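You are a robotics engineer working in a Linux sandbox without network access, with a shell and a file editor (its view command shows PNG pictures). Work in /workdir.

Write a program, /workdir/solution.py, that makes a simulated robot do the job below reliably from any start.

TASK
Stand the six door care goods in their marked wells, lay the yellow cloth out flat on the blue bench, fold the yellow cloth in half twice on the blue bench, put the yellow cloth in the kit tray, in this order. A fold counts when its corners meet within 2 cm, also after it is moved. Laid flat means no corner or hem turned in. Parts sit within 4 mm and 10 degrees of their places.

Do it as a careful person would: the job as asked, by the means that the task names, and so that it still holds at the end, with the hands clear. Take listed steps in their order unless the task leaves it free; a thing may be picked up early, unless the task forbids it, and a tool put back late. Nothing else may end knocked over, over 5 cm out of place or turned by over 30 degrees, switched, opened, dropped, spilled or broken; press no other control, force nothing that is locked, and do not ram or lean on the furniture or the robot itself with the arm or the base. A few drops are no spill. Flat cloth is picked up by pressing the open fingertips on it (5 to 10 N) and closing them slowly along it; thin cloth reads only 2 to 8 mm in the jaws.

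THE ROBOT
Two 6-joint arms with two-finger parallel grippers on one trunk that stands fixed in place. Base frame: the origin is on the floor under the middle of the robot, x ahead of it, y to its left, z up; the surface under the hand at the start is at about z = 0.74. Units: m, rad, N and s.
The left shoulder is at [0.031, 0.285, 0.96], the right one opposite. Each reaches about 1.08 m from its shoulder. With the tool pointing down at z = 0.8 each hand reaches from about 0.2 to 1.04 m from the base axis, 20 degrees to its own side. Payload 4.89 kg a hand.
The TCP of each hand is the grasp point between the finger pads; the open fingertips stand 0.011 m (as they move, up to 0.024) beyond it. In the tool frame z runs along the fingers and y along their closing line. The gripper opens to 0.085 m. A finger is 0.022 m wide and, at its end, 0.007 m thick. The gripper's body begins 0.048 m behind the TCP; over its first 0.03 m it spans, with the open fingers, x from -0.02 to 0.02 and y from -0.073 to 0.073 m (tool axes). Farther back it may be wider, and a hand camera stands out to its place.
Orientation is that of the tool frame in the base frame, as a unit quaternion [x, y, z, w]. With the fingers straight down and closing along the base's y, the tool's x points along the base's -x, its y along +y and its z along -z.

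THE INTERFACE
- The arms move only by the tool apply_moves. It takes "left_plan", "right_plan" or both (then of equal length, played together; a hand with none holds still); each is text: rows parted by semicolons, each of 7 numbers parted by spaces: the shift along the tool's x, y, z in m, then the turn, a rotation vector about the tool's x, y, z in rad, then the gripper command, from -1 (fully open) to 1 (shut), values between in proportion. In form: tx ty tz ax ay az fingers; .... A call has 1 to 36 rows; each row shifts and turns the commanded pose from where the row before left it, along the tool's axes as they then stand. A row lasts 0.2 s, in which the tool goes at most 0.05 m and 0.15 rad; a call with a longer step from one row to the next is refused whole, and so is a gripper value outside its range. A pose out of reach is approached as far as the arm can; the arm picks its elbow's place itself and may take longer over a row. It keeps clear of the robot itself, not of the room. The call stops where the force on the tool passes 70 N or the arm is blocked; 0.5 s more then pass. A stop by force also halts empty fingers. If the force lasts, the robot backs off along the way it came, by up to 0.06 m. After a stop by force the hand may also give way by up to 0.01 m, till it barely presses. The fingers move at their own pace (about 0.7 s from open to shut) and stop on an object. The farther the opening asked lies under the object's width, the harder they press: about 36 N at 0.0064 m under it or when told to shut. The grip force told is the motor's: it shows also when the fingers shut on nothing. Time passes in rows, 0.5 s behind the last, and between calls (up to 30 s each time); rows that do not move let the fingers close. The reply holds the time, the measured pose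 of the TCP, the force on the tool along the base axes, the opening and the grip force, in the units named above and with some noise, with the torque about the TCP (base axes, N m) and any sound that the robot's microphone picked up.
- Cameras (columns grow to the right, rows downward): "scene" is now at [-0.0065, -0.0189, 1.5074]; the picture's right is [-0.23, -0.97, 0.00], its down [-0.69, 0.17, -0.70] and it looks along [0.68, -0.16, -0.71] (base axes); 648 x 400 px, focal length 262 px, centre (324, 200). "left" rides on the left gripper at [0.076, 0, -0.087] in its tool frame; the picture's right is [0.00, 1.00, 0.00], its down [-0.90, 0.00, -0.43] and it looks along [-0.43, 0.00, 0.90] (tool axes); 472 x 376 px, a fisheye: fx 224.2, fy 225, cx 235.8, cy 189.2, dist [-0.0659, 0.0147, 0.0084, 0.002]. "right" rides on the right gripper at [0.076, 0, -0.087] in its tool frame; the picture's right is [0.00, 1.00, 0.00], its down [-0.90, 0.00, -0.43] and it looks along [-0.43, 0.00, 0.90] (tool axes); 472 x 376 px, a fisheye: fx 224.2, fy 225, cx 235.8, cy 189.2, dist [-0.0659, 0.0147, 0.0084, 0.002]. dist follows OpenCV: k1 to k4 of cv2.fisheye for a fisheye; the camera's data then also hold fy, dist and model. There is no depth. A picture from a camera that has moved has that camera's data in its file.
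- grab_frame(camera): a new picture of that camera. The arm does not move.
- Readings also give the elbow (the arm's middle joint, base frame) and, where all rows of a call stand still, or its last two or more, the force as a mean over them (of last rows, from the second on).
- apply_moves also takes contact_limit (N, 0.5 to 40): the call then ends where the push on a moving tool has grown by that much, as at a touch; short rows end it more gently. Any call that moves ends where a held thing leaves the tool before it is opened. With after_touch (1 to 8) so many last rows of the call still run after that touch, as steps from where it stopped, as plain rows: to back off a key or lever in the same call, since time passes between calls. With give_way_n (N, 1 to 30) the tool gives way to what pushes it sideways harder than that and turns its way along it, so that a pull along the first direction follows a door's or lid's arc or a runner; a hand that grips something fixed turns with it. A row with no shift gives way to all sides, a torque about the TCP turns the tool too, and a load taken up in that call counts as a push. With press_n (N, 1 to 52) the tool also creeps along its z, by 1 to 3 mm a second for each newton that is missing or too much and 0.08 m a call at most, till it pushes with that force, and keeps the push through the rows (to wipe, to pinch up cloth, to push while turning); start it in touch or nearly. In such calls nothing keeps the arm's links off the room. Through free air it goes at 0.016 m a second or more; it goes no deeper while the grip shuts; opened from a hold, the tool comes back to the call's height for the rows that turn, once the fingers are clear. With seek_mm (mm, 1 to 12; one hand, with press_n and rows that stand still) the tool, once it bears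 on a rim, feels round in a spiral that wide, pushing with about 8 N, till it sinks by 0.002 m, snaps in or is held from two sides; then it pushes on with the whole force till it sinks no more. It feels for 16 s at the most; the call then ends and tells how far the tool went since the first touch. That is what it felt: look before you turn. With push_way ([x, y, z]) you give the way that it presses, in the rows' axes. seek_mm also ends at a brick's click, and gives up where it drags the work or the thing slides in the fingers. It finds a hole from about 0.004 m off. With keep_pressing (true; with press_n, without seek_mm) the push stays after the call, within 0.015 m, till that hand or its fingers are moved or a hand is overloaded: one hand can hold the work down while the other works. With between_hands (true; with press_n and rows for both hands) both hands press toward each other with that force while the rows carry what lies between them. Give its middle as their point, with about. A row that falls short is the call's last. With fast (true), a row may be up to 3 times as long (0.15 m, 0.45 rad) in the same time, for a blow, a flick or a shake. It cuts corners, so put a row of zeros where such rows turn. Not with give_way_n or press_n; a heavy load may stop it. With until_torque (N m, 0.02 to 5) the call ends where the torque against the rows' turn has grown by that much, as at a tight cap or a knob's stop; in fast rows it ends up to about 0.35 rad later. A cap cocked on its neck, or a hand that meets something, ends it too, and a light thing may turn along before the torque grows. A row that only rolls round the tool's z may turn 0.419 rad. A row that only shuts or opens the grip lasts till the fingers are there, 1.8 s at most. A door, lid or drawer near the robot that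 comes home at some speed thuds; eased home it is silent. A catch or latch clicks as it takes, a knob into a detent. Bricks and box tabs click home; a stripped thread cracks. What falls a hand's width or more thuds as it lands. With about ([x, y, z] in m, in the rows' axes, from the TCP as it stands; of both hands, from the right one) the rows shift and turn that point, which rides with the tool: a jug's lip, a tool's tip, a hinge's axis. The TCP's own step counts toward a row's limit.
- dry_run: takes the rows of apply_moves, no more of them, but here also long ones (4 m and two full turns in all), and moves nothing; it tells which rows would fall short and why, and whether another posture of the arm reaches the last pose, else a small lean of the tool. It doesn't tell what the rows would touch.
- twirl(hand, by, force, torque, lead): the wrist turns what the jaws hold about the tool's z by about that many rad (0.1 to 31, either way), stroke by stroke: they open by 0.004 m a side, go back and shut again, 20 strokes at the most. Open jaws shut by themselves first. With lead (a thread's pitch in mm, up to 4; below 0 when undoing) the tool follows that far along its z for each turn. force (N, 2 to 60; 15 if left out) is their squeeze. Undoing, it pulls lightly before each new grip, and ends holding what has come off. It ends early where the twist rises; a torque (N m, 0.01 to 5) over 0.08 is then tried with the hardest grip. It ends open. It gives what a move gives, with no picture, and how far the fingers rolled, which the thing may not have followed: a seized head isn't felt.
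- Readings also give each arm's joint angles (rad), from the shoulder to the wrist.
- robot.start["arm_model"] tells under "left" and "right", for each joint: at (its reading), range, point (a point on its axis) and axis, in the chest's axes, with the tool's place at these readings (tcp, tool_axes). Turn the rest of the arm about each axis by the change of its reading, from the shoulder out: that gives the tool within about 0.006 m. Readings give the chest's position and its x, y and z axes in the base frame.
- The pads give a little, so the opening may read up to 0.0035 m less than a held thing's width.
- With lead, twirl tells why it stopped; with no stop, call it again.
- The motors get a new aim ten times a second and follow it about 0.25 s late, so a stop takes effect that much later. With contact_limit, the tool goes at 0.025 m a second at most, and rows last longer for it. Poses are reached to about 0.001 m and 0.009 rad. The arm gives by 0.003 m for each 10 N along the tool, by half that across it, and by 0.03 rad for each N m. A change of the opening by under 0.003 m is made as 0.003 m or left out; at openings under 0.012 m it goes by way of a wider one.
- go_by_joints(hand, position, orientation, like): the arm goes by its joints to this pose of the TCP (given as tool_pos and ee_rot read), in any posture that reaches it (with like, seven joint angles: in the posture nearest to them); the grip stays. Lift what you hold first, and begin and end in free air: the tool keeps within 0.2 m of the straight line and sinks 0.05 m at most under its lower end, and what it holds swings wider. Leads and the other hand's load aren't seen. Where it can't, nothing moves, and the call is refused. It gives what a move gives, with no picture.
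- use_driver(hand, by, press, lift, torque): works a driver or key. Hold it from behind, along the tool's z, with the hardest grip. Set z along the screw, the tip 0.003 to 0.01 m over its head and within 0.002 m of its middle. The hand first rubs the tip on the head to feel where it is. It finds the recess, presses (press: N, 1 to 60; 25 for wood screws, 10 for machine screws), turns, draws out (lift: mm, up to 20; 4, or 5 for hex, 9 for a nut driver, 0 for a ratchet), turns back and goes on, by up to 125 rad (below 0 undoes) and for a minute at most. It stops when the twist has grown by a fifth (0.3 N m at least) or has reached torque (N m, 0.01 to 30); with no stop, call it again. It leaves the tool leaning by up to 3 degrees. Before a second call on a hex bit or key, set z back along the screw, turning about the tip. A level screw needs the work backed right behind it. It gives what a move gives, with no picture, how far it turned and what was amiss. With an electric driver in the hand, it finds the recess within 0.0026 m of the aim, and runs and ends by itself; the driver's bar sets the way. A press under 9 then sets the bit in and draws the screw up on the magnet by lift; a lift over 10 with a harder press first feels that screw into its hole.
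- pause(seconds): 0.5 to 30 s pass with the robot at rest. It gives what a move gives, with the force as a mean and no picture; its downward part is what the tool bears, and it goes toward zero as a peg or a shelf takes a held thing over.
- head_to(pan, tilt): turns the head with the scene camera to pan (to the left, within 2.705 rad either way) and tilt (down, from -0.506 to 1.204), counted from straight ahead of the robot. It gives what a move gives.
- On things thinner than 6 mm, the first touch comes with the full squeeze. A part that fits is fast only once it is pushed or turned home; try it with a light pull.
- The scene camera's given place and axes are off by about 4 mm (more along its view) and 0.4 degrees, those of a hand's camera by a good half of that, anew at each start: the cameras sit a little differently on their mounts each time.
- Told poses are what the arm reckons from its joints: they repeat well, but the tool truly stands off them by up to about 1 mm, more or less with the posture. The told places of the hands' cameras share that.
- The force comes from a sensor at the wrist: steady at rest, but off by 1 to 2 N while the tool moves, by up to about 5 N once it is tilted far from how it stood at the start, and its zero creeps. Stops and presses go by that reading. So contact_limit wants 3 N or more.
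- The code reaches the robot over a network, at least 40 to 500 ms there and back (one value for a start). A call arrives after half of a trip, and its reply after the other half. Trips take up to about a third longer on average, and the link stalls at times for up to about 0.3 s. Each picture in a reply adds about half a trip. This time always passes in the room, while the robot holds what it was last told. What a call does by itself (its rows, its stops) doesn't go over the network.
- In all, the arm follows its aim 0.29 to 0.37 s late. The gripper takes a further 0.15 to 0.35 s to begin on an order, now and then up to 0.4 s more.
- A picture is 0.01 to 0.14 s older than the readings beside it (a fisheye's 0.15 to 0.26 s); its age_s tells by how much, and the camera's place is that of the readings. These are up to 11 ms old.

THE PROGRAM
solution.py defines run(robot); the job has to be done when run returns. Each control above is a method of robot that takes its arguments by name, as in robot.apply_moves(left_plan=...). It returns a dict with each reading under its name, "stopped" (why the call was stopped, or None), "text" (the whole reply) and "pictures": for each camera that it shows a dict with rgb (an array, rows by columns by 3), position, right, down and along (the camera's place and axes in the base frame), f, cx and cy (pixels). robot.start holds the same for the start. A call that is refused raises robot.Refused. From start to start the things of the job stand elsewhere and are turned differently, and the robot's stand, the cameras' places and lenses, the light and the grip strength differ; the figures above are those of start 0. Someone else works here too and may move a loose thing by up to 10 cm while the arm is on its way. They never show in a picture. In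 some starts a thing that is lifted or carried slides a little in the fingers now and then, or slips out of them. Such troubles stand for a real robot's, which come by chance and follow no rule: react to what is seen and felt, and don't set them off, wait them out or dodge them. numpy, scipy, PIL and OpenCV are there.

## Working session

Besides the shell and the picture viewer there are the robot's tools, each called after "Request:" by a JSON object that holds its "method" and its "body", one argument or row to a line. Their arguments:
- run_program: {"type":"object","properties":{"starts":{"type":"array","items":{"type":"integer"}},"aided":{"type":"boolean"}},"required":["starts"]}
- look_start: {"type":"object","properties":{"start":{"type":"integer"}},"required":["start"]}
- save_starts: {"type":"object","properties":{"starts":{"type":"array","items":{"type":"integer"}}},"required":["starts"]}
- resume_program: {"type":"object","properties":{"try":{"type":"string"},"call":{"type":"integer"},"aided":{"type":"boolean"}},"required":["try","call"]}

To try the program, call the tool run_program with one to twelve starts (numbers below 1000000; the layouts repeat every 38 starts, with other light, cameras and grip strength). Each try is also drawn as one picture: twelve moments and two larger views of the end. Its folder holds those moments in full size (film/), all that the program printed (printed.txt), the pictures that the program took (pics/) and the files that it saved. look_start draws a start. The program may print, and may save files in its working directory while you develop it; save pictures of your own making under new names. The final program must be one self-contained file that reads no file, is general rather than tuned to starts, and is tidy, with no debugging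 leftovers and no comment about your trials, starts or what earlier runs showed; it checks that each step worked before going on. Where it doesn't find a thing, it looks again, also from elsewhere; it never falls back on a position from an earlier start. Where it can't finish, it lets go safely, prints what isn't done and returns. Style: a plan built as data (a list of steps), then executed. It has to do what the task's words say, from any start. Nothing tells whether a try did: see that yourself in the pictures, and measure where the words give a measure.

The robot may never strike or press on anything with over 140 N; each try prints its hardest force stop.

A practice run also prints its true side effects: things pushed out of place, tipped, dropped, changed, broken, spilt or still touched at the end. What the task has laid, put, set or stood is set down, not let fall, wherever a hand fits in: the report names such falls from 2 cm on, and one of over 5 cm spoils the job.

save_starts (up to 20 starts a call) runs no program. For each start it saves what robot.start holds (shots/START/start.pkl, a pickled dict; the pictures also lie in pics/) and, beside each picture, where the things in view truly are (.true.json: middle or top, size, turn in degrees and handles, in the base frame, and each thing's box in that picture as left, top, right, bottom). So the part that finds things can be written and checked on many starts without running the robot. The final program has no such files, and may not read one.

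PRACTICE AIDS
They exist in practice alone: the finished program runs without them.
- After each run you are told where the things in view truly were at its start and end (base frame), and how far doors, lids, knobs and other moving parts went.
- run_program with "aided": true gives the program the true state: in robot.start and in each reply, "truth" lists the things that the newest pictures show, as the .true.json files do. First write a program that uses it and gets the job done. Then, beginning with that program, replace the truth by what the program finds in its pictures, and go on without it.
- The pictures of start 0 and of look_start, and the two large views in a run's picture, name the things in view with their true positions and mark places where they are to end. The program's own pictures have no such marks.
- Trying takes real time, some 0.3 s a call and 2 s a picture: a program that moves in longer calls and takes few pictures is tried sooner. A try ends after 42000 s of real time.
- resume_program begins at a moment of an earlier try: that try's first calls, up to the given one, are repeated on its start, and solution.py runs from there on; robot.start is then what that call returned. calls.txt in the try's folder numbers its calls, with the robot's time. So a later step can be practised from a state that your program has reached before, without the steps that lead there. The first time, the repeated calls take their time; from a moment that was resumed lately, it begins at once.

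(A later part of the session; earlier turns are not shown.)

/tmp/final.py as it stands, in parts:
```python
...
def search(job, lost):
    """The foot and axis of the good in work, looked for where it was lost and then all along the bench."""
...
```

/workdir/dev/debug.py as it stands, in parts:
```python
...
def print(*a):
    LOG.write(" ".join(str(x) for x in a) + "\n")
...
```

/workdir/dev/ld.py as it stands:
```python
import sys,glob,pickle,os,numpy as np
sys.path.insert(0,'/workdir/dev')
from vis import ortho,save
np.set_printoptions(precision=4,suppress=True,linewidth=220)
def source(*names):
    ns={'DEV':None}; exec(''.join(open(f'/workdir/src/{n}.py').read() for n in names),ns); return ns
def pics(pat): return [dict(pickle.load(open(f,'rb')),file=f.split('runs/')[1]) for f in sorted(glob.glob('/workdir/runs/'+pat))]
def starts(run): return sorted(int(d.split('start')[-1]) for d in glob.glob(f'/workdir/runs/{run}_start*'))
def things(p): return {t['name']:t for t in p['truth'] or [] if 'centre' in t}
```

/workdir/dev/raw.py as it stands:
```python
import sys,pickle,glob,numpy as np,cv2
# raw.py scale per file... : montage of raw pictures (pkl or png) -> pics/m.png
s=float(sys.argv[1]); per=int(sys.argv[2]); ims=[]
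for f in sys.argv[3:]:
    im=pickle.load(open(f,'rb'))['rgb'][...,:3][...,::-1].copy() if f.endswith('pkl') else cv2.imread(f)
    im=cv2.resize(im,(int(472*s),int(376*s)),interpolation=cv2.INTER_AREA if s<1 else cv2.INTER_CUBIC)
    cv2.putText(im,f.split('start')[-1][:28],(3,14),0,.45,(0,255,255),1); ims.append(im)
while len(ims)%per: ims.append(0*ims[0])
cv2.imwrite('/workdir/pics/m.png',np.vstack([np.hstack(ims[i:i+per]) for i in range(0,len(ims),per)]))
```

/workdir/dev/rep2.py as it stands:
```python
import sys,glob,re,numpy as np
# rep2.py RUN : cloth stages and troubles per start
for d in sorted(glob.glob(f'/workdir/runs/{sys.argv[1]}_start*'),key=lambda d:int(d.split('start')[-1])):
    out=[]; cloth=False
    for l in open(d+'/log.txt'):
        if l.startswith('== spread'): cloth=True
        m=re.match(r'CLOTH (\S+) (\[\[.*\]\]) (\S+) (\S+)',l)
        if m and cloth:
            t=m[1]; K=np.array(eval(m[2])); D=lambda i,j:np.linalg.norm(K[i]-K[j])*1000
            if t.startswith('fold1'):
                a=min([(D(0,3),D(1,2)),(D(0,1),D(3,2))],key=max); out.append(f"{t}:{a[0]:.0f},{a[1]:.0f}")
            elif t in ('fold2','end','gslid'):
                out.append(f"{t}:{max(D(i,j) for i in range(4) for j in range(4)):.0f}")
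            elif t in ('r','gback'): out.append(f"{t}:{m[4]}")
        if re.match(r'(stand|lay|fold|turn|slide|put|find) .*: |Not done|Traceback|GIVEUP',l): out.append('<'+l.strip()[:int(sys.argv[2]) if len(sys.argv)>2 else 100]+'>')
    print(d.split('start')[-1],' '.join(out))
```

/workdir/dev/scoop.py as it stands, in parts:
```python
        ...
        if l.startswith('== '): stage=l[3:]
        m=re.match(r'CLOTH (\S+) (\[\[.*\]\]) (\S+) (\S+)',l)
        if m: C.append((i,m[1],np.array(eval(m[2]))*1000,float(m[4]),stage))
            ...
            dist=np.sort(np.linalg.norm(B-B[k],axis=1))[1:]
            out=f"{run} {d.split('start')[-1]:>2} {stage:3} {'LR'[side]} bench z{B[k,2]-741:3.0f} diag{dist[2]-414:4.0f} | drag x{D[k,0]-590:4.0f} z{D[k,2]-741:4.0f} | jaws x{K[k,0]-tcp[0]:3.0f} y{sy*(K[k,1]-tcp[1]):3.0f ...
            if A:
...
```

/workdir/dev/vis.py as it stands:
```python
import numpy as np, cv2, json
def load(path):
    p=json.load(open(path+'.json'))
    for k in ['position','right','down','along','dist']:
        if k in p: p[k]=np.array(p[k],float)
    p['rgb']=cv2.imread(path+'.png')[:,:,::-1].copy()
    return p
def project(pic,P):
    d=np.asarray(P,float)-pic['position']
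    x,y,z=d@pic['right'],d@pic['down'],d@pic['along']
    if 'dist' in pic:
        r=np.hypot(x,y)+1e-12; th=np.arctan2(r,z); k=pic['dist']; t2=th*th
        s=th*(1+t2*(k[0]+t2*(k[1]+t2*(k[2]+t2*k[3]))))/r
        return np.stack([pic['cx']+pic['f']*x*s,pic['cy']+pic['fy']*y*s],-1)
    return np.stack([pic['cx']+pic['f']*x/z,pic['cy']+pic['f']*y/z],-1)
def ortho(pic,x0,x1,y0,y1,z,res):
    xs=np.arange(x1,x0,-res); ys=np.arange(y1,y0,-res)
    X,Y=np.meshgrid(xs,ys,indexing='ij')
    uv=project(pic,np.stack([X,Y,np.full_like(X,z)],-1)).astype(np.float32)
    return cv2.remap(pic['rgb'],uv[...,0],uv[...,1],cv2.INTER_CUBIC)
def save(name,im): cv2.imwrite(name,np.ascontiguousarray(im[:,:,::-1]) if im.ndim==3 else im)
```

```bash
cd /workdir; python dev/rep2.py 033 60 | sed -E 's/<stand good[^>]*>/g/g'; grep -n -E "^(==|CLOTH|OUTLINE|CLOSE|BITE|BELOW|lay|fold|turn|put)" runs/033_start74/log.txt | sed -n '/== gf1/,$p' | cut -c1-250
```

```text
44 r:0.68 r:0.97 fold1:4,8 fold1t:3,12 fold2:9 gslid:7 end:7
48 g r:0.62 r:0.91 r:0.71 <lay the cloth out flat: the cloth does not lie flat yet> r:1.0 fold1:3,4 fold1t:6,7 fold2:8 gslid:5 end:5
50 g g r:0.51 r:0.84 r:0.7 <lay the cloth out flat: the cloth does not lie flat yet> r:1.0 r:1.0 fold1:4,5 fold1t:2,6 fold2:13 gslid:11 end:11
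51 g g r:0.55 r:0.99 fold1:3,8 fold1t:3,11 fold2:9 gslid:10 end:10
52 r:0.53 r:0.99 fold1:1,5 fold1t:6,8 fold2:10 gslid:9 end:9
53 g g g g r:0.36 r:0.8 r:0.99 fold1:3,3 fold1t:7,5 fold2:6 gslid:9 end:9
65 r:0.51 r:0.99 fold1:2,5 fold1t:1,8 fold2:7 gslid:7 end:7
66 r:0.68 r:0.99 fold1:3,4 fold1t:6,7 fold2:6 gslid:5 end:5
70 r:0.48 r:0.8 r:0.73 <lay the cloth out flat: the cloth does not lie flat yet> r:0.99 fold1:5,1 fold1t:9,2 fold2:8 gslid:8 end:8
71 r:0.67 r:0.98 fold1:2,7 fold1t:5,10 fold2:7 gslid:6 end:6
74 r:0.67 r:0.99 fold1:5,6 fold1t:7,10 fold2:27 gslid:154 end:153
75 g r:0.37 r:0.89 r:0.98 fold1:5,3 fold1t:5,1 fold2:7 gslid:5 end:5
434:== gf1
440:CLOTH gdrag [[0.576, 0.053, 0.733], [0.575, -0.23, 0.737], [0.871, -0.234, 0.743], [0.866, 0.06, 0.741]] 0.745 0.99
448:BITE 0.011859412086189224 0.5868594120861892
449:CLOTH gbit [[0.578, 0.054, 0.754], [0.58, -0.232, 0.754], [0.871, -0.234, 0.743], [0.866, 0.06, 0.741]] 0.755 0.99
454:CLOTH gf1 [[0.646, 0.05, 0.805], [0.647, -0.235, 0.805], [0.597, -0.242, 0.741], [0.601, 0.055, 0.741]] 0.805 0.56
455:BELOW [0.603 0.053] due [0.604 0.056]
456:CLOTH gf1 [[0.646, 0.05, 0.805], [0.647, -0.235, 0.805], [0.597, -0.242, 0.741], [0.601, 0.055, 0.741]] 0.805 0.56
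457:BELOW [ 0.598 -0.241] due [ 0.604 -0.236]
464:== fold1
466:CLOTH fold1 [[0.601, 0.05, 0.742], [0.6, -0.237, 0.742], [0.596, -0.242, 0.741], [0.601, 0.055, 0.741]] 0.752 0.51
467:OUTLINE area 0.511 len [0.1469 0.2945 0.1446 0.2962] blunt [0.0049 0.0012 0.0001 0.0011] waves [0.0014 0.0016 0.001  0.0013] corners [[0.598, 0.055], [0.745, 0.053], [0.741, -0.241], [0.597, -0.241]]
468:== lengthwise
469:== gturn
475:CLOTH gdrag [[0.575, 0.049, 0.738], [0.575, -0.236, 0.74], [0.574, -0.241, 0.731], [0.575, 0.054, 0.735]] 0.752 0.5
481:BITE 0.011859412086189224 0.5868594120861892
482:CLOTH gbit [[0.577, 0.048, 0.756], [0.578, -0.237, 0.754], [0.574, -0.24, 0.755], [0.576, 0.053, 0.755]] 0.756 0.5
490:== fold1t
492:CLOTH fold1t [[0.601, -0.119, 0.742], [0.885, -0.119, 0.742], [0.892, -0.126, 0.741], [0.597, -0.125, 0.741]] 0.754 0.52
493:OUTLINE area 0.519 len [0.2975 0.1486 0.2908 0.1499] blunt [0.0027 0.0026 0.0012 0.0035] waves [0.0022 0.0032 0.0015 0.0011] corners [[0.595, 0.022], [0.892, 0.023], [0.888, -0.125], [0.597, -0.127]]
494:== fold
495:== gf2
501:CLOTH gdrag [[0.574, -0.119, 0.739], [0.861, -0.121, 0.742], [0.868, -0.127, 0.741], [0.572, -0.125, 0.735]] 0.754 0.52
507:BITE 0.010458886232299609 0.5844588862322996
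508:CLOTH gbit [[0.577, -0.119, 0.754], [0.861, -0.121, 0.742], [0.868, -0.127, 0.741], [0.574, -0.124, 0.755]] 0.757 0.52
513:CLOTH gf2 [[0.647, -0.12, 0.806], [0.6, -0.119, 0.741], [0.605, -0.146, 0.742], [0.644, -0.125, 0.807]] 0.807 0.29
514:BELOW [0.601  0.0085] due [0.604  0.0205]
515:CLOTH gf2 [[0.647, -0.12, 0.806], [0.6, -0.119, 0.741], [0.605, -0.146, 0.742], [0.644, -0.125, 0.807]] 0.807 0.29
516:BELOW [ 0.605  -0.1445] due [ 0.604  -0.1295]
523:== fold2
525:CLOTH fold2 [[0.607, -0.136, 0.743], [0.6, -0.119, 0.741], [0.603, -0.146, 0.741], [0.601, -0.141, 0.741]] 0.77 0.27
526:OUTLINE area 0.27 len [0.1475 0.1514 0.1474 0.1576] blunt [0.0035 0.0032 0.0035 0.0035] waves [0.0046 0.0029 0.0008 0.0007] corners [[0.595, 0.011], [0.742, 0.014], [0.747, -0.138], [0.6, -0.146]]
527:== back
529:CLOTH back [[0.607, -0.136, 0.743], [0.6, -0.119, 0.741], [0.603, -0.146, 0.741], [0.601, -0.141, 0.741]] 0.77 0.27
544:CLOTH back [[0.607, -0.136, 0.743], [0.6, -0.119, 0.741], [0.603, -0.146, 0.741], [0.601, -0.141, 0.741]] 0.77 0.27
547:== stow
548:== gstow
554:CLOTH gdrag [[0.575, -0.135, 0.741], [0.569, -0.118, 0.735], [0.571, -0.146, 0.737], [0.569, -0.14, 0.737]] 0.77 0.28
560:BITE 0.013458886232299612 0.5844588862322996
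561:CLOTH gbit [[0.578, -0.135, 0.754], [0.571, -0.116, 0.752], [0.573, -0.144, 0.755], [0.571, -0.139, 0.757]] 0.77 0.28
567:CLOTH gslid [[0.7, -0.399, 0.75], [0.766, -0.277, 0.746], [0.683, -0.407, 0.747], [0.684, -0.402, 0.748]] 0.773 0.28
572:== end
574:CLOTH end [[0.7, -0.399, 0.75], [0.766, -0.277, 0.746], [0.683, -0.406, 0.747], [0.684, -0.401, 0.748]] 0.773 0.28
575:OUTLINE area 0.269 len [0.1465 0.1569 0.1466 0.1529] blunt [0.0047 0.0021 0.006  0.0001] waves [0.0056 0.0053 0.001  0.0015] corners [[0.683, -0.253], [0.829, -0.249], [0.834, -0.406], [0.687, -0.406]]
576:== final
577:CLOTH final [[0.7, -0.399, 0.75], [0.766, -0.277, 0.746], [0.683, -0.406, 0.747], [0.684, -0.401, 0.748]] 0.773 0.28
```

```bash
cd /workdir; ls runs/033_start74/*.pkl | tail -16 | xargs -n1 basename | tr '\n' ' '; F=$(ls runs/033_start74/*.pkl | tail -16 | grep -E "fold1t|gf2|fold2|gslid|end|gbit"); python dev/raw.py 0.85 3 $F; sed -n 481,575p runs/033_start74/log.txt | grep -E "t=" | cut -c1-200
```

```text
d061_fold1_right.pkl d062_gdrag_right.pkl d063_gbit_right.pkl d064_fold1t_right.pkl d065_gdrag_right.pkl d066_gbit_right.pkl d067_gf2_left.pkl d068_gf2_right.pkl d069_fold2_right.pkl d070_back_right.pkl d071_back_right.pkl d072_gdrag_right.pkl d073_gbit_right.pkl d074_gslid_right.pkl d075_end_right.pkl d076_final_scene.pkl   t=668.3 l [0.6688 0.0392 0.9419] e1.2 w=0.0019 g=20.9 F=[-0.6, -0.1, 0.5] r [ 0.6695 -0.2256  0.9421] e0.8 w=0.0019 g=20.5 F=[-2.0, 0.4, 0.4]   (19s)
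  t=672.8 l [0.6099 0.0335 0.941 ] e0.6 w=0.0019 g=20.4 F=[-0.5, -1.5, -0.5] r [0.8764 0.0323 0.9397] e2.3 w=0.0019 g=20.6 F=[1.2, 0.0, -1.1]   (45s)
  t=675.9 l [ 0.6109 -0.1194  0.7779] e0.9 w=0.0019 g=20.6 F=[-1.0, -1.9, -1.0] r [ 0.8755 -0.1187  0.7779] e1.1 w=0.0019 g=20.8 F=[1.1, 1.1, -0.5]   (37s)
  t=677.6 l [ 0.611  -0.1195  0.778 ] e0.2 w=0.0141 g=0.2 F=[-0.5, -1.7, -0.6] r [ 0.8756 -0.1185  0.7779] e0.2 w=0.0141 g=0.3 F=[1.1, 0.9, -0.6]   (17s)
  t=679.1 l [ 0.5801 -0.1196  0.7839] e0.7 w=0.0141 g=0.1 F=[-0.3, -1.9, -1.5] r [ 0.9066 -0.1199  0.7838] e1.0 w=0.0141 g=0.0 F=[0.9, 0.6, -1.0]   (13s)
  t=680.6 l [ 0.5798 -0.1224  0.8092] e1.0 w=0.0141 g=0.0 F=[-0.7, -1.5, -0.5] r [ 0.9062 -0.1223  0.8091] e0.9 w=0.0141 g=0.1 F=[0.8, 0.2, -0.7]   (3s)
  t=684.7 l [0.6803 0.0549 0.9407] e0.9 w=0.0403 g=0.0 F=[0.1, -0.7, -0.5] r [ 0.6805 -0.2364  0.9414] e1.5 w=0.0407 g=0.0 F=[0.4, 0.3, -0.4]   (7s)
  t=690.0 l [0.601  0.18   0.9602] e1.0 w=0.0498 g=0.0 F=[1.0, -1.7, 0.4] r [ 0.6601 -0.0893  1.0302] e0.7 w=0.0832 g=0.1 F=[-0.3, 0.1, -0.3]   (10s)
  t=694.2 l [0.6288 0.0106 0.7937] e0.5 w=0.0000 g=16.9 F=[-0.7, -0.2, 0.9] r [ 0.6312 -0.1139  0.793 ] e0.5 w=0.0000 g=15.9 F=[1.1, 0.2, -0.3]   (9s)
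  t=695.5 l [0.6292 0.0105 0.7669] e1.5 w=0.0000 g=17.3 F=[-0.6, -0.7, 5.8] r [ 0.6312 -0.1137  0.7676] e2.2 w=0.0000 g=15.7 F=[1.1, 1.3, 5.6]   (8s)
  t=696.8 l [0.6292 0.0104 0.7669] e0.1 w=0.0000 g=17.1 F=[-0.7, -0.5, 5.4] r [ 0.6313 -0.114   0.7677] e0.3 w=0.0000 g=15.3 F=[0.5, 1.4, 3.1] {'press_n': 4}  (12s)
  t=698.1 l [0.6047 0.0103 0.7671] e0.7 w=0.0000 g=16.6 F=[1.2, -0.6, 3.3] r [ 0.6056 -0.1143  0.7676] e1.4 w=0.0000 g=15.8 F=[2.2, 0.4, 3.8] {'press_n': 4}  (13s)
  t=699.4 l [0.6035 0.0104 0.8118] e1.7 w=0.0000 g=17.3 F=[0.3, -0.3, 0.2] r [ 0.6022 -0.1138  0.8121] e2.3 w=0.0000 g=16.1 F=[1.4, 0.6, -0.5]   (10s)
  t=703.6 l [0.5362 0.0125 0.7409] e0.6 w=0.0600 g=0.0 F=[-0.3, 1.1, 3.0] r [ 0.5364 -0.1156  0.7401] e0.5 w=0.0604 g=0.1 F=[-5.3, 0.7, 3.2]   (6s)
  t=705.2 l [0.5819 0.0119 0.7406] e0.6 w=0.0600 g=0.0 F=[-0.9, 1.1, 2.4] r [ 0.5818 -0.1157  0.7409] e0.6 w=0.0604 g=0.1 F=[-5.4, 0.5, 2.2]   (3s)
  t=707.2 l [0.5774 0.0116 0.7789] e0.7 w=0.0600 g=0.0 F=[-1.3, 1.3, 2.3] r [ 0.5776 -0.1161  0.7787] e0.4 w=0.0604 g=0.1 F=[-5.3, 1.4, 2.0]   (11s)
  t=709.6 l [0.5634 0.0137 0.7595] e0.6 w=0.0137 g=0.0 F=[-0.3, 1.1, 3.0] r [ 0.5636 -0.1176  0.7595] e0.7 w=0.0141 g=0.1 F=[-4.8, 0.7, 2.3]   (22s)
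  t=711.3 l [0.5635 0.0137 0.7595] e0.1 w=0.0019 g=20.9 F=[-0.2, 0.8, 3.1] r [ 0.5636 -0.1176  0.7595] e0.0 w=0.0019 g=21.1 F=[-4.6, 1.1, 2.2]   (21s)
  t=715.1 l [0.7    0.0116 1.0936] e0.9 w=0.0019 g=21.0 F=[0.5, -0.5, 0.1] r [ 0.6984 -0.1202  1.0934] e1.7 w=0.0019 g=20.9 F=[0.7, 0.1, -0.8]   (30s)
  t=719.5 l [0.8044 0.0103 0.8187] e0.6 w=0.0019 g=21.3 F=[-0.1, -0.4, 0.6] r [ 0.8051 -0.1182  0.8191] e2.0 w=0.0019 g=20.8 F=[0.4, -0.1, -0.2]   (47s)
  t=721.1 l [0.8698 0.0107 0.8131] e0.8 w=0.0019 g=20.8 F=[-0.6, -0.7, 0.6] r [ 0.8709 -0.1201  0.8137] e0.6 w=0.0019 g=20.8 F=[0.2, -0.4, -0.4]   (18s)
  t=724.8 l [0.6335 0.0094 0.812 ] e1.4 w=0.0019 g=20.7 F=[-0.1, 0.5, 2.6] r [ 0.634  -0.1189  0.8133] e1.9 w=0.0019 g=20.8 F=[-4.5, 0.6, 3.0]   (35s)
  t=729.1 l [ 0.5911 -0.0024  0.7715] e1.0 w=0.0019 g=20.4 F=[0.0, 0.9, 2.6] r [ 0.5938 -0.1336  0.7709] e0.9 w=0.0019 g=21.3 F=[-4.3, 0.8, 3.2]   (18s)
  t=730.8 l [ 0.5911 -0.0035  0.7715] e1.1 w=0.0122 g=0.1 F=[0.0, 1.0, 2.6] r [ 0.5938 -0.1336  0.7709] e0.0 w=0.0122 g=0.1 F=[-4.3, 0.7, 3.5]   (13s)
  t=732.3 l [0.5474 0.0069 0.7931] e0.7 w=0.0122 g=0.0 F=[-0.4, 0.5, 2.4] r [ 0.5508 -0.1456  0.7929] e0.3 w=0.0122 g=0.1 F=[-5.0, 0.2, 2.9]   (7s)
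  t=734.2 l [0.5474 0.0069 0.7931] e0.0 w=0.0399 g=0.0 F=[-0.7, 0.8, 2.2] r [ 0.5509 -0.1456  0.793 ] e0.1 w=0.0399 g=0.1 F=[-4.8, 0.5, 2.8]   (3s)
  t=735.5 l [0.5475 0.0066 0.8434] e0.4 w=0.0399 g=0.1 F=[-0.4, 1.3, 1.7] r [ 0.551  -0.1456  0.8429] e0.1 w=0.0399 g=0.1 F=[-4.5, 0.3, 2.5]   (2s)
  t=738.2 l [0.5999 0.0491 0.9414] e0.9 w=0.0399 g=0.0 F=[0.1, -0.9, -0.2] r [ 0.6005 -0.2308  0.9414] e1.0 w=0.0399 g=0.1 F=[0.5, 0.4, 0.3]   (4s)
  t=741.0 l [0.5992 0.1804 0.9604] e1.0 w=0.0502 g=0.0 F=[0.3, -1.1, -0.4] r [ 0.6099 -0.0502  0.9393] e0.7 w=0.0851 g=0.1 F=[0.6, -0.3, 0.1]   (4s)
  t=746.7 r [ 0.7998 -0.4274  0.9797] e0.7 w=0.0851 g=0.0 F=[0.4, 0.2, 0.2]   (8s)
  t=750.7 r [ 0.8012 -0.5376  0.8016] e0.5 w=0.0357 g=0.0 F=[0.6, 0.1, 0.2]   (5s)
  t=752.4 r [ 0.8014 -0.5375  0.7774] e0.6 w=0.0357 g=0.2 F=[0.7, 0.4, 0.8] {'contact_limit': 6}  (2s)
  t=758.5 r [ 0.8014 -0.5379  0.7775] e0.4 w=0.0068 g=6.9 F=[0.5, -1.8, 0.5]   (19s)
  t=761.4 r [ 0.8007 -0.4386  0.7761] e1.2 w=0.0072 g=7.2 F=[-0.2, -3.3, 0.3]   (11s)
  t=763.1 r [ 0.8007 -0.4383  0.7761] e0.3 w=0.0300 g=0.1 F=[0.4, -0.4, 0.0]   (3s)
  t=764.8 r [ 0.8004 -0.4391  0.9311] e1.4 w=0.0300 g=0.0 F=[0.4, -0.1, 0.1]   (3s)
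  t=767.2 r [ 0.7998 -0.3307  0.9796] e0.8 w=0.0851 g=0.0 F=[0.4, -0.1, -0.1]   (4s)
  t=773.6 l [ 0.6335 -0.0008  0.7946] e1.9 w=0.0000 g=16.9 F=[0.2, -0.4, 1.1] r [ 0.6378 -0.1329  0.7927] e1.5 w=0.0000 g=17.3 F=[0.7, 0.4, 0.6]   (9s)
  t=774.9 l [ 0.6324 -0.0007  0.7674] e2.1 w=0.0000 g=17.0 F=[0.2, -1.5, 5.9] r [ 0.6373 -0.132   0.7673] e2.0 w=0.0000 g=17.4 F=[0.1, 0.9, 4.4]   (9s)
  t=776.2 l [0.6324 0.0003 0.7671] e1.0 w=0.0000 g=16.5 F=[0.2, -2.2, 3.8] r [ 0.6373 -0.132   0.7673] e0.0 w=0.0000 g=16.8 F=[0.4, 1.0, 4.8] {'press_n': 4}  (19s)
  t=777.5 l [0.6042 0.     0.7672] e0.4 w=0.0000 g=17.1 F=[1.5, -1.0, 4.9] r [ 0.6045 -0.1325  0.7672] e0.5 w=0.0000 g=16.7 F=[2.7, 0.6, 4.1] {'press_n': 4}  (19s)
  t=778.9 l [0.604  0.0001 0.8115] e1.9 w=0.0000 g=17.0 F=[-0.1, -0.1, 0.1] r [ 0.6033 -0.1314  0.8126] e1.3 w=0.0000 g=16.7 F=[0.6, -0.1, -0.8]   (11s)
  t=783.2 l [0.5359 0.0013 0.7409] e0.6 w=0.0600 g=0.0 F=[-0.8, 0.7, 2.8] r [ 0.5362 -0.1335  0.7398] e0.8 w=0.0597 g=0.0 F=[-5.3, 0.6, 3.5]   (5s)
  t=785.6 l [0.5816 0.0023 0.74  ] e0.9 w=0.0600 g=0.1 F=[-1.2, 0.6, 2.4] r [ 0.582  -0.1335  0.7403] e0.8 w=0.0597 g=0.0 F=[-5.3, 0.5, 2.5]   (4s)
  t=787.7 l [0.5775 0.0007 0.7792] e1.2 w=0.0600 g=0.0 F=[-0.4, 0.9, 2.1] r [ 0.5775 -0.1334  0.7791] e0.8 w=0.0597 g=0.0 F=[-4.6, 0.5, 2.4]   (11s)
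  t=790.0 l [0.5632 0.0024 0.7599] e0.5 w=0.0144 g=0.1 F=[-0.1, 0.7, 2.3] r [ 0.5636 -0.1349  0.7602] e0.5 w=0.0141 g=0.1 F=[-5.1, 1.1, 3.5]   (18s)
  t=791.7 l [0.5632 0.0024 0.7599] e0.0 w=0.0027 g=20.5 F=[0.1, 0.9, 2.2] r [ 0.5636 -0.1349  0.7602] e0.0 w=0.0023 g=21.2 F=[-4.8, 1.0, 3.2]   (33s)
  t=795.6 l [0.6631 0.004  0.9561] e1.1 w=0.0027 g=20.8 F=[-1.1, -1.6, 1.7] r [ 0.6633 -0.1367  0.9565] e1.6 w=0.0023 g=20.9 F=[-3.7, 2.4, 1.4]   (44s)
  t=799.1 l [ 0.8441 -0.2589  0.9368] e0.5 w=0.0027 g=21.0 F=[-0.5, -0.2, 1.5] r [ 0.8427 -0.398   0.9365] e1.8 w=0.0023 g=20.9 F=[-3.2, 0.8, 1.8]   (48s)
  t=802.4 l [ 0.6927 -0.2597  0.782 ] e1.0 w=0.0027 g=20.9 F=[-0.4, -0.2, 0.9] r [ 0.6924 -0.3974  0.7823] e1.1 w=0.0023 g=20.8 F=[-2.3, 0.6, 1.6]   (56s)
  t=804.1 l [ 0.6928 -0.2597  0.782 ] e0.1 w=0.0160 g=0.0 F=[-0.7, -0.1, 0.4] r [ 0.6925 -0.3974  0.7823] e0.1 w=0.0156 g=0.1 F=[-2.3, 0.8, 1.4]   (21s)
  t=805.6 l [ 0.6924 -0.2321  0.7876] e0.7 w=0.0160 g=0.1 F=[-0.9, -1.4, 0.6] r [ 0.6926 -0.4241  0.7878] e0.5 w=0.0156 g=0.0 F=[-1.3, 0.6, 1.6]   (17s)
  t=808.3 l [ 0.6651 -0.2204  0.8286] e1.1 w=0.0160 g=0.1 F=[-0.3, 0.9, 0.6] r [ 0.6652 -0.4344  0.8276] e0.8 w=0.0156 g=0.0 F=[-1.6, 0.9, 0.8]   (11s)
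  t=810.4 l [ 0.6652 -0.2205  0.8278] e0.8 w=0.0399 g=0.0 F=[-0.7, 0.4, 1.2] r [ 0.6652 -0.4344  0.8277] e0.1 w=0.0403 g=0.1 F=[-2.0, 0.8, 1.0]   (3s)
  t=811.7 l [ 0.6653 -0.2205  0.878 ] e0.2 w=0.0399 g=0.1 F=[-0.6, 0.5, 1.0] r [ 0.6653 -0.4345  0.8783] e0.6 w=0.0403 g=0.1 F=[-2.0, 0.4, 1.6]   (2s)
  t=813.4 l [ 0.6534 -0.076   0.9405] e0.3 w=0.0399 g=0.0 F=[-0.9, -1.0, 0.5] r [ 0.6535 -0.318   0.9409] e0.4 w=0.0403 g=0.2 F=[-0.7, -0.1, 0.6]   (4s)
  t=815.5 l [0.599  0.1801 0.9601] e1.0 w=0.0502 g=0.0 F=[-0.4, -1.4, -0.5] r [ 0.761  -0.3279  0.9392] e0.8 w=0.0851 g=0.2 F=[0.5, 0.5, 0.3]   (4s)
```

View /workdir/pics/m.png

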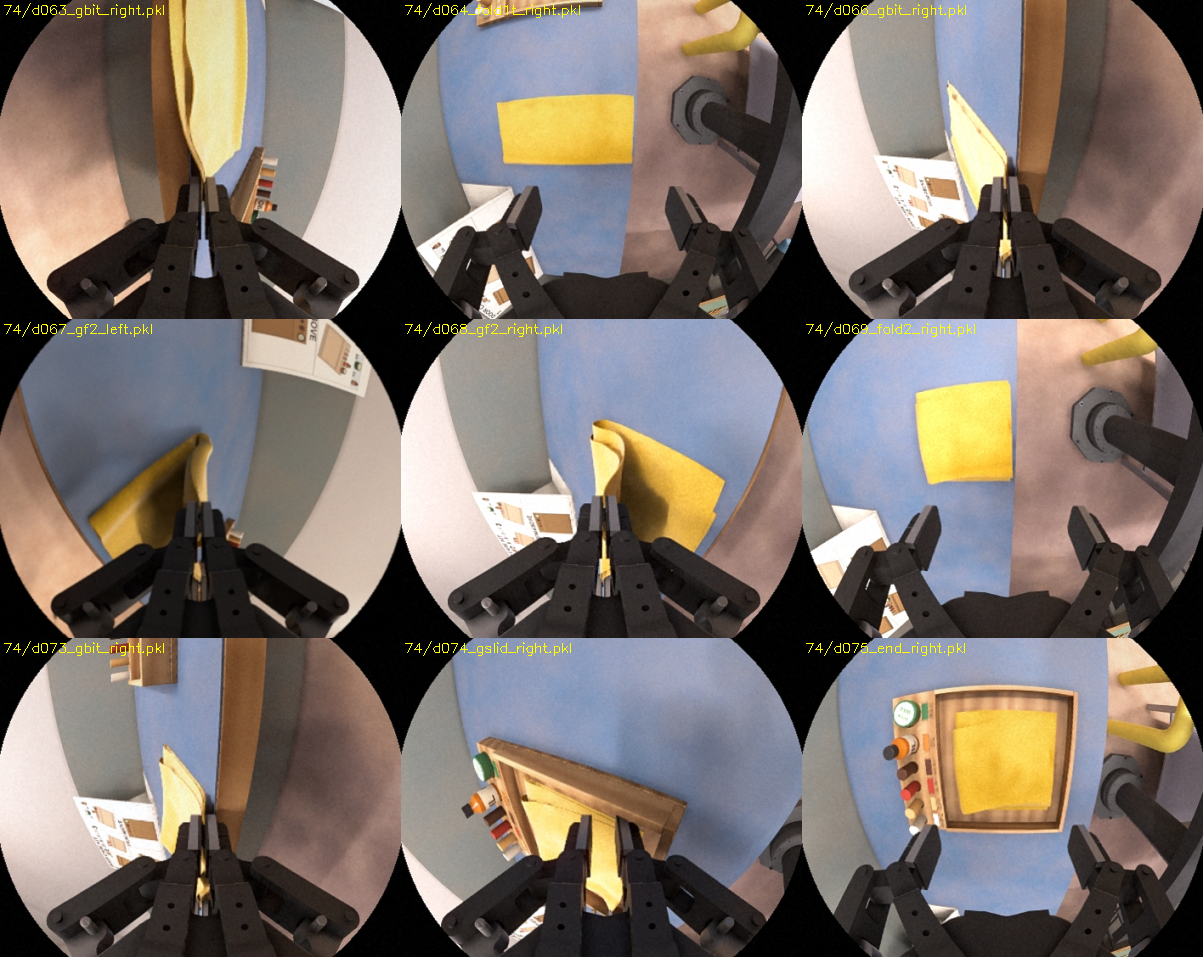

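```bash
cd /workdir; cat > dev/below.py <<'E'
import sys,glob,re,numpy as np
# below.py RUN... : the lower layers' true offset before and in the second fold, and what the looks measured
for run in sys.argv[1:]:
  for d in sorted(glob.glob(f'/workdir/runs/{run}_start*'),key=lambda d:int(d.split('start')[-1])):
    T=open(d+'/log.txt').read()
    if '== gf2' not in T: continue
    C=lambda t,txt:[(np.array(eval(m[0]))*1000,float(m[1])) for m in re.findall(r'CLOTH '+t+r' (\[\[.*\]\]) (\S+)',txt)]
    tail=T[T.rindex('== gf2'):]
    try: (F,zf),(A,za),(B,_),(E,ze)=C('fold1',T)[-1],C('fold1t',T)[-1],C('gf2',tail)[0],C('fold2',tail)[0]
    except IndexError: continue
    far=np.argsort(-A[:,0])[:2]; near=np.argsort(A[:,0])[:2]
    top=C('gf1',T)[-1][0][:,2]>780
    far=sorted(far,key=lambda k:not top[k]); near=sorted(near,key=lambda k:not top[k])
    off=lambda K,p:(K[p[0]]-K[p[1]])[:2].round().astype(int)
    b=[np.array(x.split(),float)*1000 for x in re.findall(r'BELOW \[([^\]]*)\]',tail)[:2]]
    L=re.search(r'OUTLINE area (\S+) len \[([^\]]*)\]',tail[tail.index('== fold2'):])
    print(run,f"{d.split('start')[-1]:>2}",'f1 far',off(F,far),'near',off(F,near),'z',round(zf*1000-741),'| turned far',off(A,far),'near',off(A,near),'z',round(za*1000-741),'| below far',off(B,far),'width',round(b[0][1]-b[1][1]),'| end z',round(ze*1000-741),'len',(np.array(L[2].split(),float)*1000).round())
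E
python dev/below.py 020 027 032 033; python - <<'E'
import sys; sys.path.insert(0,'/workdir/dev')
from ld import *
import cv2
rows=[]
for s in (74,71,44,50):
    P=pics(f'033_start{s}/d*_gf2_*.pkl')
    rows.append(np.hstack([ortho(p,.58,.76,y0,y0+.1,.742,.0005)[:360,:200] for p,y0 in zip(P,(-.05,-.17))]))
save('/workdir/pics/m.png',np.vstack([np.hstack(rows[:2]),np.hstack(rows[2:])]))
E
```

```text
020  2 f1 far [-4 -4] near [4 2] z 12 | turned far [  1 -11] near [-2  2] z 27 | below far [ -6 -11] width 143 | end z 18 len [155. 150. 150. 147.]
020  6 f1 far [0 9] near [-4 -2] z 6 | turned far [-10   0] near [ 1 -1] z 8 | below far [6 1] width 146 | end z 15 len [154. 152. 154. 147.]
020  7 f1 far [0 5] near [ 0 -2] z 8 | turned far [-8  1] near [-149  -55] z 30 | below far [  58 -164] width 185 | end z 38 len [150. 186. 158. 192.]
020  9 f1 far [5 7] near [-1 -2] z 7 | turned far [-8  1] near [1 2] z 10 | below far [1 4] width 132 | end z 13 len [147. 148. 147. 146.]
020 11 f1 far [-1  4] near [-2  1] z 6 | turned far [-6  0] near [-3  2] z 8 | below far [ 1 -1] width 145 | end z 17 len [152. 149. 151. 148.]
020 13 f1 far [4 1] near [-5 -2] z 7 | turned far [-6 -1] near [-2  0] z 10 | below far [-2  4] width 124 | end z 14 len [152. 145. 147. 151.]
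020 14 f1 far [2 1] near [-1 -1] z 8 | turned far [-4  3] near [0 1] z 10 | below far [-1  1] width 136 | end z 14 len [150. 149. 150. 144.]
020 21 f1 far [8 2] near [-3 -5] z 8 | turned far [-5  8] near [3 0] z 8 | below far [-1  7] width 134 | end z 14 len [153. 146. 149. 154.]
020 27 f1 far [1 6] near [-3  0] z 8 | turned far [-7  2] near [-1  1] z 9 | below far [3 2] width 142 | end z 15 len [154. 149. 150. 145.]
027 40 f1 far [4 3] near [-2 -6] z 9 | turned far [-6  5] near [4 1] z 10 | below far [-2  6] width 132 | end z 14 len [151. 147. 148. 152.]
027 42 f1 far [5 5] near [-4 -4] z 7 | turned far [-8  6] near [ 3 -1] z 9 | below far [2 5] width 135 | end z 13 len [150. 148. 148. 144.]
027 44 f1 far [-2  0] near [11 -4] z 12 | turned far [-4  1] near [ 0 15] z 13 | below far [-1  0] width 138 | end z 14 len [151. 146. 149. 150.]
027 46 f1 far [3 5] near [-3 -3] z 6 | turned far [-7  3] near [1 0] z 8 | below far [2 5] width 134 | end z 14 len [149. 148. 151. 146.]
027 47 f1 far [1 2] near [ 0 -1] z 9 | turned far [-4  4] near [0 5] z 9 | below far [1 1] width 144 | end z 13 len [150. 146. 150. 146.]
027 48 f1 far [ 2 -5] near [-18  13] z 13 | turned far [3 4] near [-14 -14] z 9 | below far [-1  0] width 142 | end z 12 len [150. 147. 149. 148.]
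027 49 f1 far [ 2 -2] near [-2 -1] z 9 | turned far [-1  2] near [0 7] z 11 | below far [-1 -3] width 142 | end z 13 len [151. 146. 148. 148.]
027 50 f1 far [7 2] near [ 0 -7] z 10 | turned far [-4  9] near [4 4] z 12 | below far [-3  5] width 129 | end z 13 len [150. 146. 144. 153.]
027 51 f1 far [12 16] near [-5  0] z 10 | turned far [-17  13] near [-1 -2] z 8 | below far [-1  4] width 141 | end z 13 len [152. 147. 150. 150.]
027 53 f1 far [3 7] near [ 3 -2] z 11 | turned far [-8  7] near [ 0 10] z 13 | below far [ 8 -2] width 138 | end z 14 len [151. 150. 151. 147.]
027 57 f1 far [ 3 10] near [ 2 -3] z 10 | turned far [-11   4] near [0 4] z 10 | below far [6 1] width 142 | end z 17 len [130.  91. 101. 196.]
032 58 f1 far [-4 -3] near [-1 -3] z 5 | turned far [ 1 -3] near [2 2] z 6 | below far [-3 -2] width 145 | end z 15 len [151. 148. 151. 149.]
032 60 f1 far [-2  4] near [2 0] z 10 | turned far [-6 -2] near [-3  6] z 10 | below far [ 3 -4] width 140 | end z 14 len [147. 148. 148. 145.]
032 62 f1 far [9 4] near [-1 -5] z 11 | turned far [-5 10] near [1 4] z 12 | below far [1 5] width 133 | end z 15 len [150. 146. 146. 156.]
032 63 f1 far [ 3 -1] near [-3 -4] z 9 | turned far [-2  3] near [2 1] z 9 | below far [0 1] width 143 | end z 17 len [149. 148. 148. 146.]
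032 64 f1 far [-1 -2] near [1 1] z 9 | turned far [0 0] near [-3  3] z 8 | below far [-1 -5] width 145 | end z 12 len [148. 148. 147. 146.]
032 65 f1 far [ 2 -2] near [  6 -16] z 12 | turned far [0 3] near [14 13] z 10 | below far [ 0 -3] width 140 | end z 12 len [151. 147. 149. 145.]
032 67 f1 far [1 3] near [-4  0] z 8 | turned far [-7  1] near [-2  0] z 7 | below far [1 3] width 139 | end z 13 len [151. 147. 150. 148.]
032 68 f1 far [ 0 -2] near [-1  1] z 8 | turned far [-2  1] near [-5  7] z 11 | below far [ 2 -5] width 141 | end z 15 len [151. 145. 148. 149.]
032 69 f1 far [3 5] near [ 0 -2] z 11 | turned far [-8  3] near [0 2] z 11 | below far [1 2] width 140 | end z 12 len [150. 147. 148. 149.]
032 70 f1 far [-1  0] near [6 2] z 11 | turned far [-2  3] near [-2 10] z 13 | below far [-1 -2] width 142 | end z 11 len [148. 147. 149. 145.]
032 72 f1 far [5 9] near [ 3 -1] z 11 | turned far [-10   7] near [-2  7] z 12 | below far [2 7] width 129 | end z 15 len [150. 147. 150. 154.]
032 73 f1 far [2 1] near [-4 -2] z 6 | turned far [-4  3] near [ 0 -1] z 8 | below far [-2  3] width 131 | end z 14 len [151. 146. 146. 152.]
033 44 f1 far [6 5] near [-3 -2] z 11 | turned far [-8  8] near [0 3] z 11 | below far [2 4] width 135 | end z 14 len [153. 146. 149. 152.]
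033 48 f1 far [0 4] near [3 1] z 7 | turned far [-7  1] near [-2  6] z 9 | below far [3 1] width 139 | end z 12 len [152. 146. 149. 147.]
033 50 f1 far [5 0] near [ 1 -4] z 8 | turned far [-2  6] near [1 2] z 9 | below far [-1  6] width 131 | end z 12 len [152. 146. 145. 155.]
033 51 f1 far [5 2] near [ 0 -3] z 8 | turned far [-6  6] near [ 3 -1] z 10 | below far [-3  3] width 133 | end z 14 len [152. 148. 145. 151.]
033 52 f1 far [3 4] near [-1  0] z 9 | turned far [-7  4] near [-2  5] z 11 | below far [5 0] width 141 | end z 15 len [151. 148. 151. 145.]
033 53 f1 far [-2  2] near [0 3] z 6 | turned far [-5  0] near [-5  5] z 9 | below far [ 3 -2] width 138 | end z 12 len [150. 149. 149. 146.]
033 65 f1 far [5 1] near [-2  0] z 10 | turned far [-2  7] near [0 1] z 10 | below far [0 3] width 136 | end z 13 len [151. 146. 148. 150.]
033 66 f1 far [3 2] near [ 1 -3] z 8 | turned far [-6  3] near [0 6] z 10 | below far [4 0] width 140 | end z 17 len [151. 149. 152. 146.]
033 70 f1 far [1 0] near [ 4 -2] z 8 | turned far [-1  2] near [-1  9] z 11 | below far [-3 -1] width 140 | end z 13 len [150. 146. 149. 148.]
033 71 f1 far [4 5] near [-2  1] z 8 | turned far [-8  6] near [-3  4] z 10 | below far [5 2] width 140 | end z 16 len [150. 148. 152. 146.]
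033 74 f1 far [4 5] near [ 0 -5] z 11 | turned far [-7  7] near [4 6] z 13 | below far [-5 27] width 153 | end z 29 len [148. 151. 147. 158.]
033 75 f1 far [-2 -2] near [ 2 -5] z 9 | turned far [-1 -1] near [2 4] z 9 | below far [-3 -2] width 141 | end z 13 len [150. 147. 151. 145.]
```

View /workdir/pics/m.png

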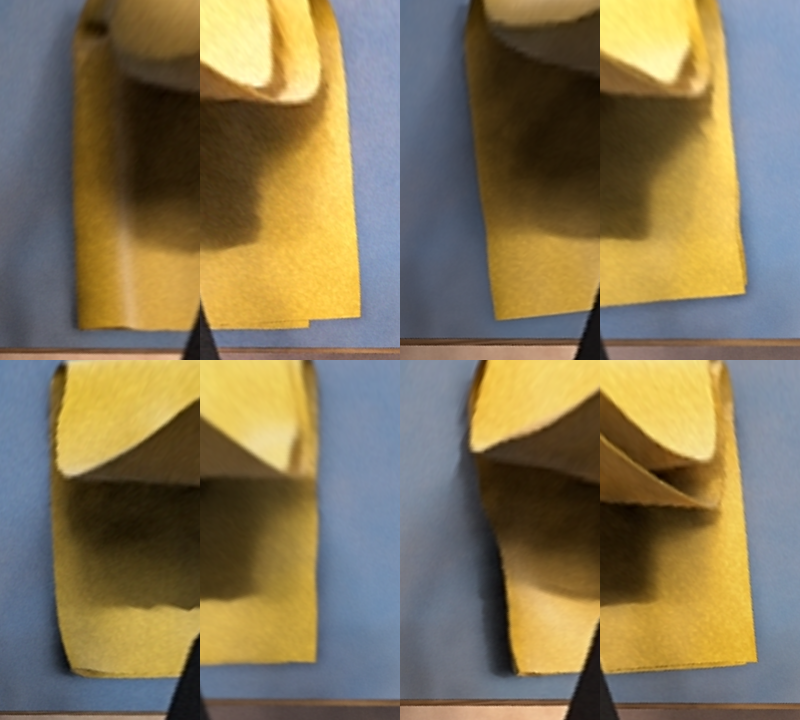

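```bash
cd /workdir; cat > dev/f2.py <<'E'
import sys,glob,re,numpy as np
# f2.py RUN... : offset of the upper pair of corners from the lower pair after the second fold and at the end
R=[]
for run in sys.argv[1:]:
  for d in sorted(glob.glob(f'/workdir/runs/{run}_start*'),key=lambda d:int(d.split('start')[-1])):
    T=open(d+'/log.txt').read()
    if '== gf2' not in T: continue
    C=lambda t,txt:[np.array(eval(m))*1000 for m in re.findall(r'CLOTH '+t+r' (\[\[.*\]\]) ',txt)]
    tail=T[T.rindex('== gf2'):]; B,E,F=C('gf2',tail)[0],C('fold2',tail)[0],C('end',tail)[-1]; up=B[:,2]>780
    b=[np.array(x.split(),float)*1000 for x in re.findall(r'BELOW \[([^\]]*)\]',tail)[:2]]
    o=lambda K:(K[up].mean(0)-K[~up].mean(0))[:2]
    w=re.findall(r'w=(\S+)',tail[tail.rindex('== gstow'):].split('BITE')[0].strip().split('\n')[-1]); w2=re.findall(r'w=(\S+)',tail.split('BITE')[0].strip().split('\n')[-1])
    R.append([b[0][1]-b[1][1],*o(E),*o(F),*(b[1]-B[~up].mean(0)[:2])]); print(run,d.split('start')[-1],np.round(R[-1]).astype(int),w2,w)
R=np.array(R); print('median',np.median(R,0).round(1),'corr width/y',np.corrcoef(R[R[:,0]<150][:,[0,2]].T)[0,1])
E
python dev/f2.py 027 032 033
```

```text
027 40 [132   2  -6   4  -6   2  -1] ['0.0020', '0.0020'] ['0.0027', '0.0027']
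027 42 [135  -1  -2   2  -1   5   3] ['0.0019', '0.0019'] ['0.0029', '0.0029']
027 44 [138  -4   0   0   0   2   2] ['0.0019', '0.0019'] ['0.0027', '0.0032']
027 46 [134  -2  -2   0  -2   3   2] ['0.0021', '0.0021'] ['0.0027', '0.0027']
027 47 [144  -2   0   1   0   0   1] ['0.0020', '0.0020'] ['0.0029', '0.0032']
027 48 [142   7   4  11   4   0   3] ['0.0021', '0.0021'] ['0.0029', '0.0029']
027 49 [142   0  -2   2  -2   0   1] ['0.0021', '0.0021'] ['0.0028', '0.0032']
027 50 [129   4  -4   6  -4   0   5] ['0.0020', '0.0020'] ['0.0029', '0.0029']
027 51 [141   0  -6   2  -6   2  -1] ['0.0020', '0.0020'] ['0.0029', '0.0029']
027 53 [138  -6   2  -2   1  -4   2] ['0.0019', '0.0019'] ['0.0029', '0.0029']
027 57 [142  -4  -2  -1  -3  -2   3] ['0.0021', '0.0021'] ['0.0029', '0.0029']
032 58 [145  -3  -4   0  -4   0  -1] ['0.0020', '0.0020'] ['0.0029', '0.0029']
032 60 [140   0   0   2   0   2  -1] ['0.0019', '0.0019'] ['0.0029', '0.0029']
032 62 [133   2  -8   5  -8   0   0] ['0.0020', '0.0020'] ['0.0028', '0.0028']
032 63 [143  -6   2  -2   2   0   2] ['0.0020', '0.0020'] ['0.0028', '0.0028']
032 64 [145   1  -2   2  -2   0  -2] ['0.0022', '0.0022'] ['0.0029', '0.0029']
032 65 [140   3   4   7   3   1   1] ['0.0020', '0.0020'] ['0.0027', '0.0032']
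032 67 [139  -1  -2   0  -3   0   2] ['0.0019', '0.0019'] ['0.0029', '0.0029']
032 68 [141   0  -3   2  -4   1  -1] ['0.0020', '0.0020'] ['0.0027', '0.0031']
032 69 [140   2  -2   2  -2   0   4] ['0.0019', '0.0019'] ['0.0029', '0.0029']
032 70 [142  -1   4   2   2   0   0] ['0.0020', '0.0020'] ['0.0033', '0.0033']
032 72 [129   0  -4   2  -4   2   0] ['0.0020', '0.0020'] ['0.0027', '0.0027']
032 73 [131   2  -8   4  -8   0   3] ['0.0021', '0.0021'] ['0.0027', '0.0027']
033 44 [135  -1  -6   3  -6   2   1] ['0.0019', '0.0019'] ['0.0027', '0.0027']
033 48 [139  -5  -2  -2   0   0   2] ['0.0021', '0.0021'] ['0.0029', '0.0029']
033 50 [131   4  -7   6  -6   2   1] ['0.0020', '0.0020'] ['0.0029', '0.0029']
033 51 [133   2  -5   4  -6   0   2] ['0.0020', '0.0020'] ['0.0029', '0.0029']
033 52 [141  -6   0  -5   0  -2   3] ['0.0021', '0.0021'] ['0.0028', '0.0028']
033 53 [138   0  -2   4  -2   0   3] ['0.0019', '0.0019'] ['0.0029', '0.0029']
033 65 [136   1  -5   2  -6   1   1] ['0.0020', '0.0020'] ['0.0027', '0.0032']
033 66 [140  -3   2  -2   1  -2   4] ['0.0020', '0.0020'] ['0.0027', '0.0027']
033 70 [140  -4   2   0   1   0   1] ['0.0020', '0.0020'] ['0.0029', '0.0033']
033 71 [140  -4   0  -2   0  -2   4] ['0.0020', '0.0020'] ['0.0027', '0.0027']
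033 74 [153   2  -6 -32 -58   2 -12] ['0.0019', '0.0019'] ['0.0027', '0.0023']
033 75 [141  -3  -1   1   0   0   2] ['0.0021', '0.0021'] ['0.0027', '0.0027']
median [139.7  -0.5  -2.    1.5  -2.    0.5   1.7] corr width/y 0.6025470544420659
```

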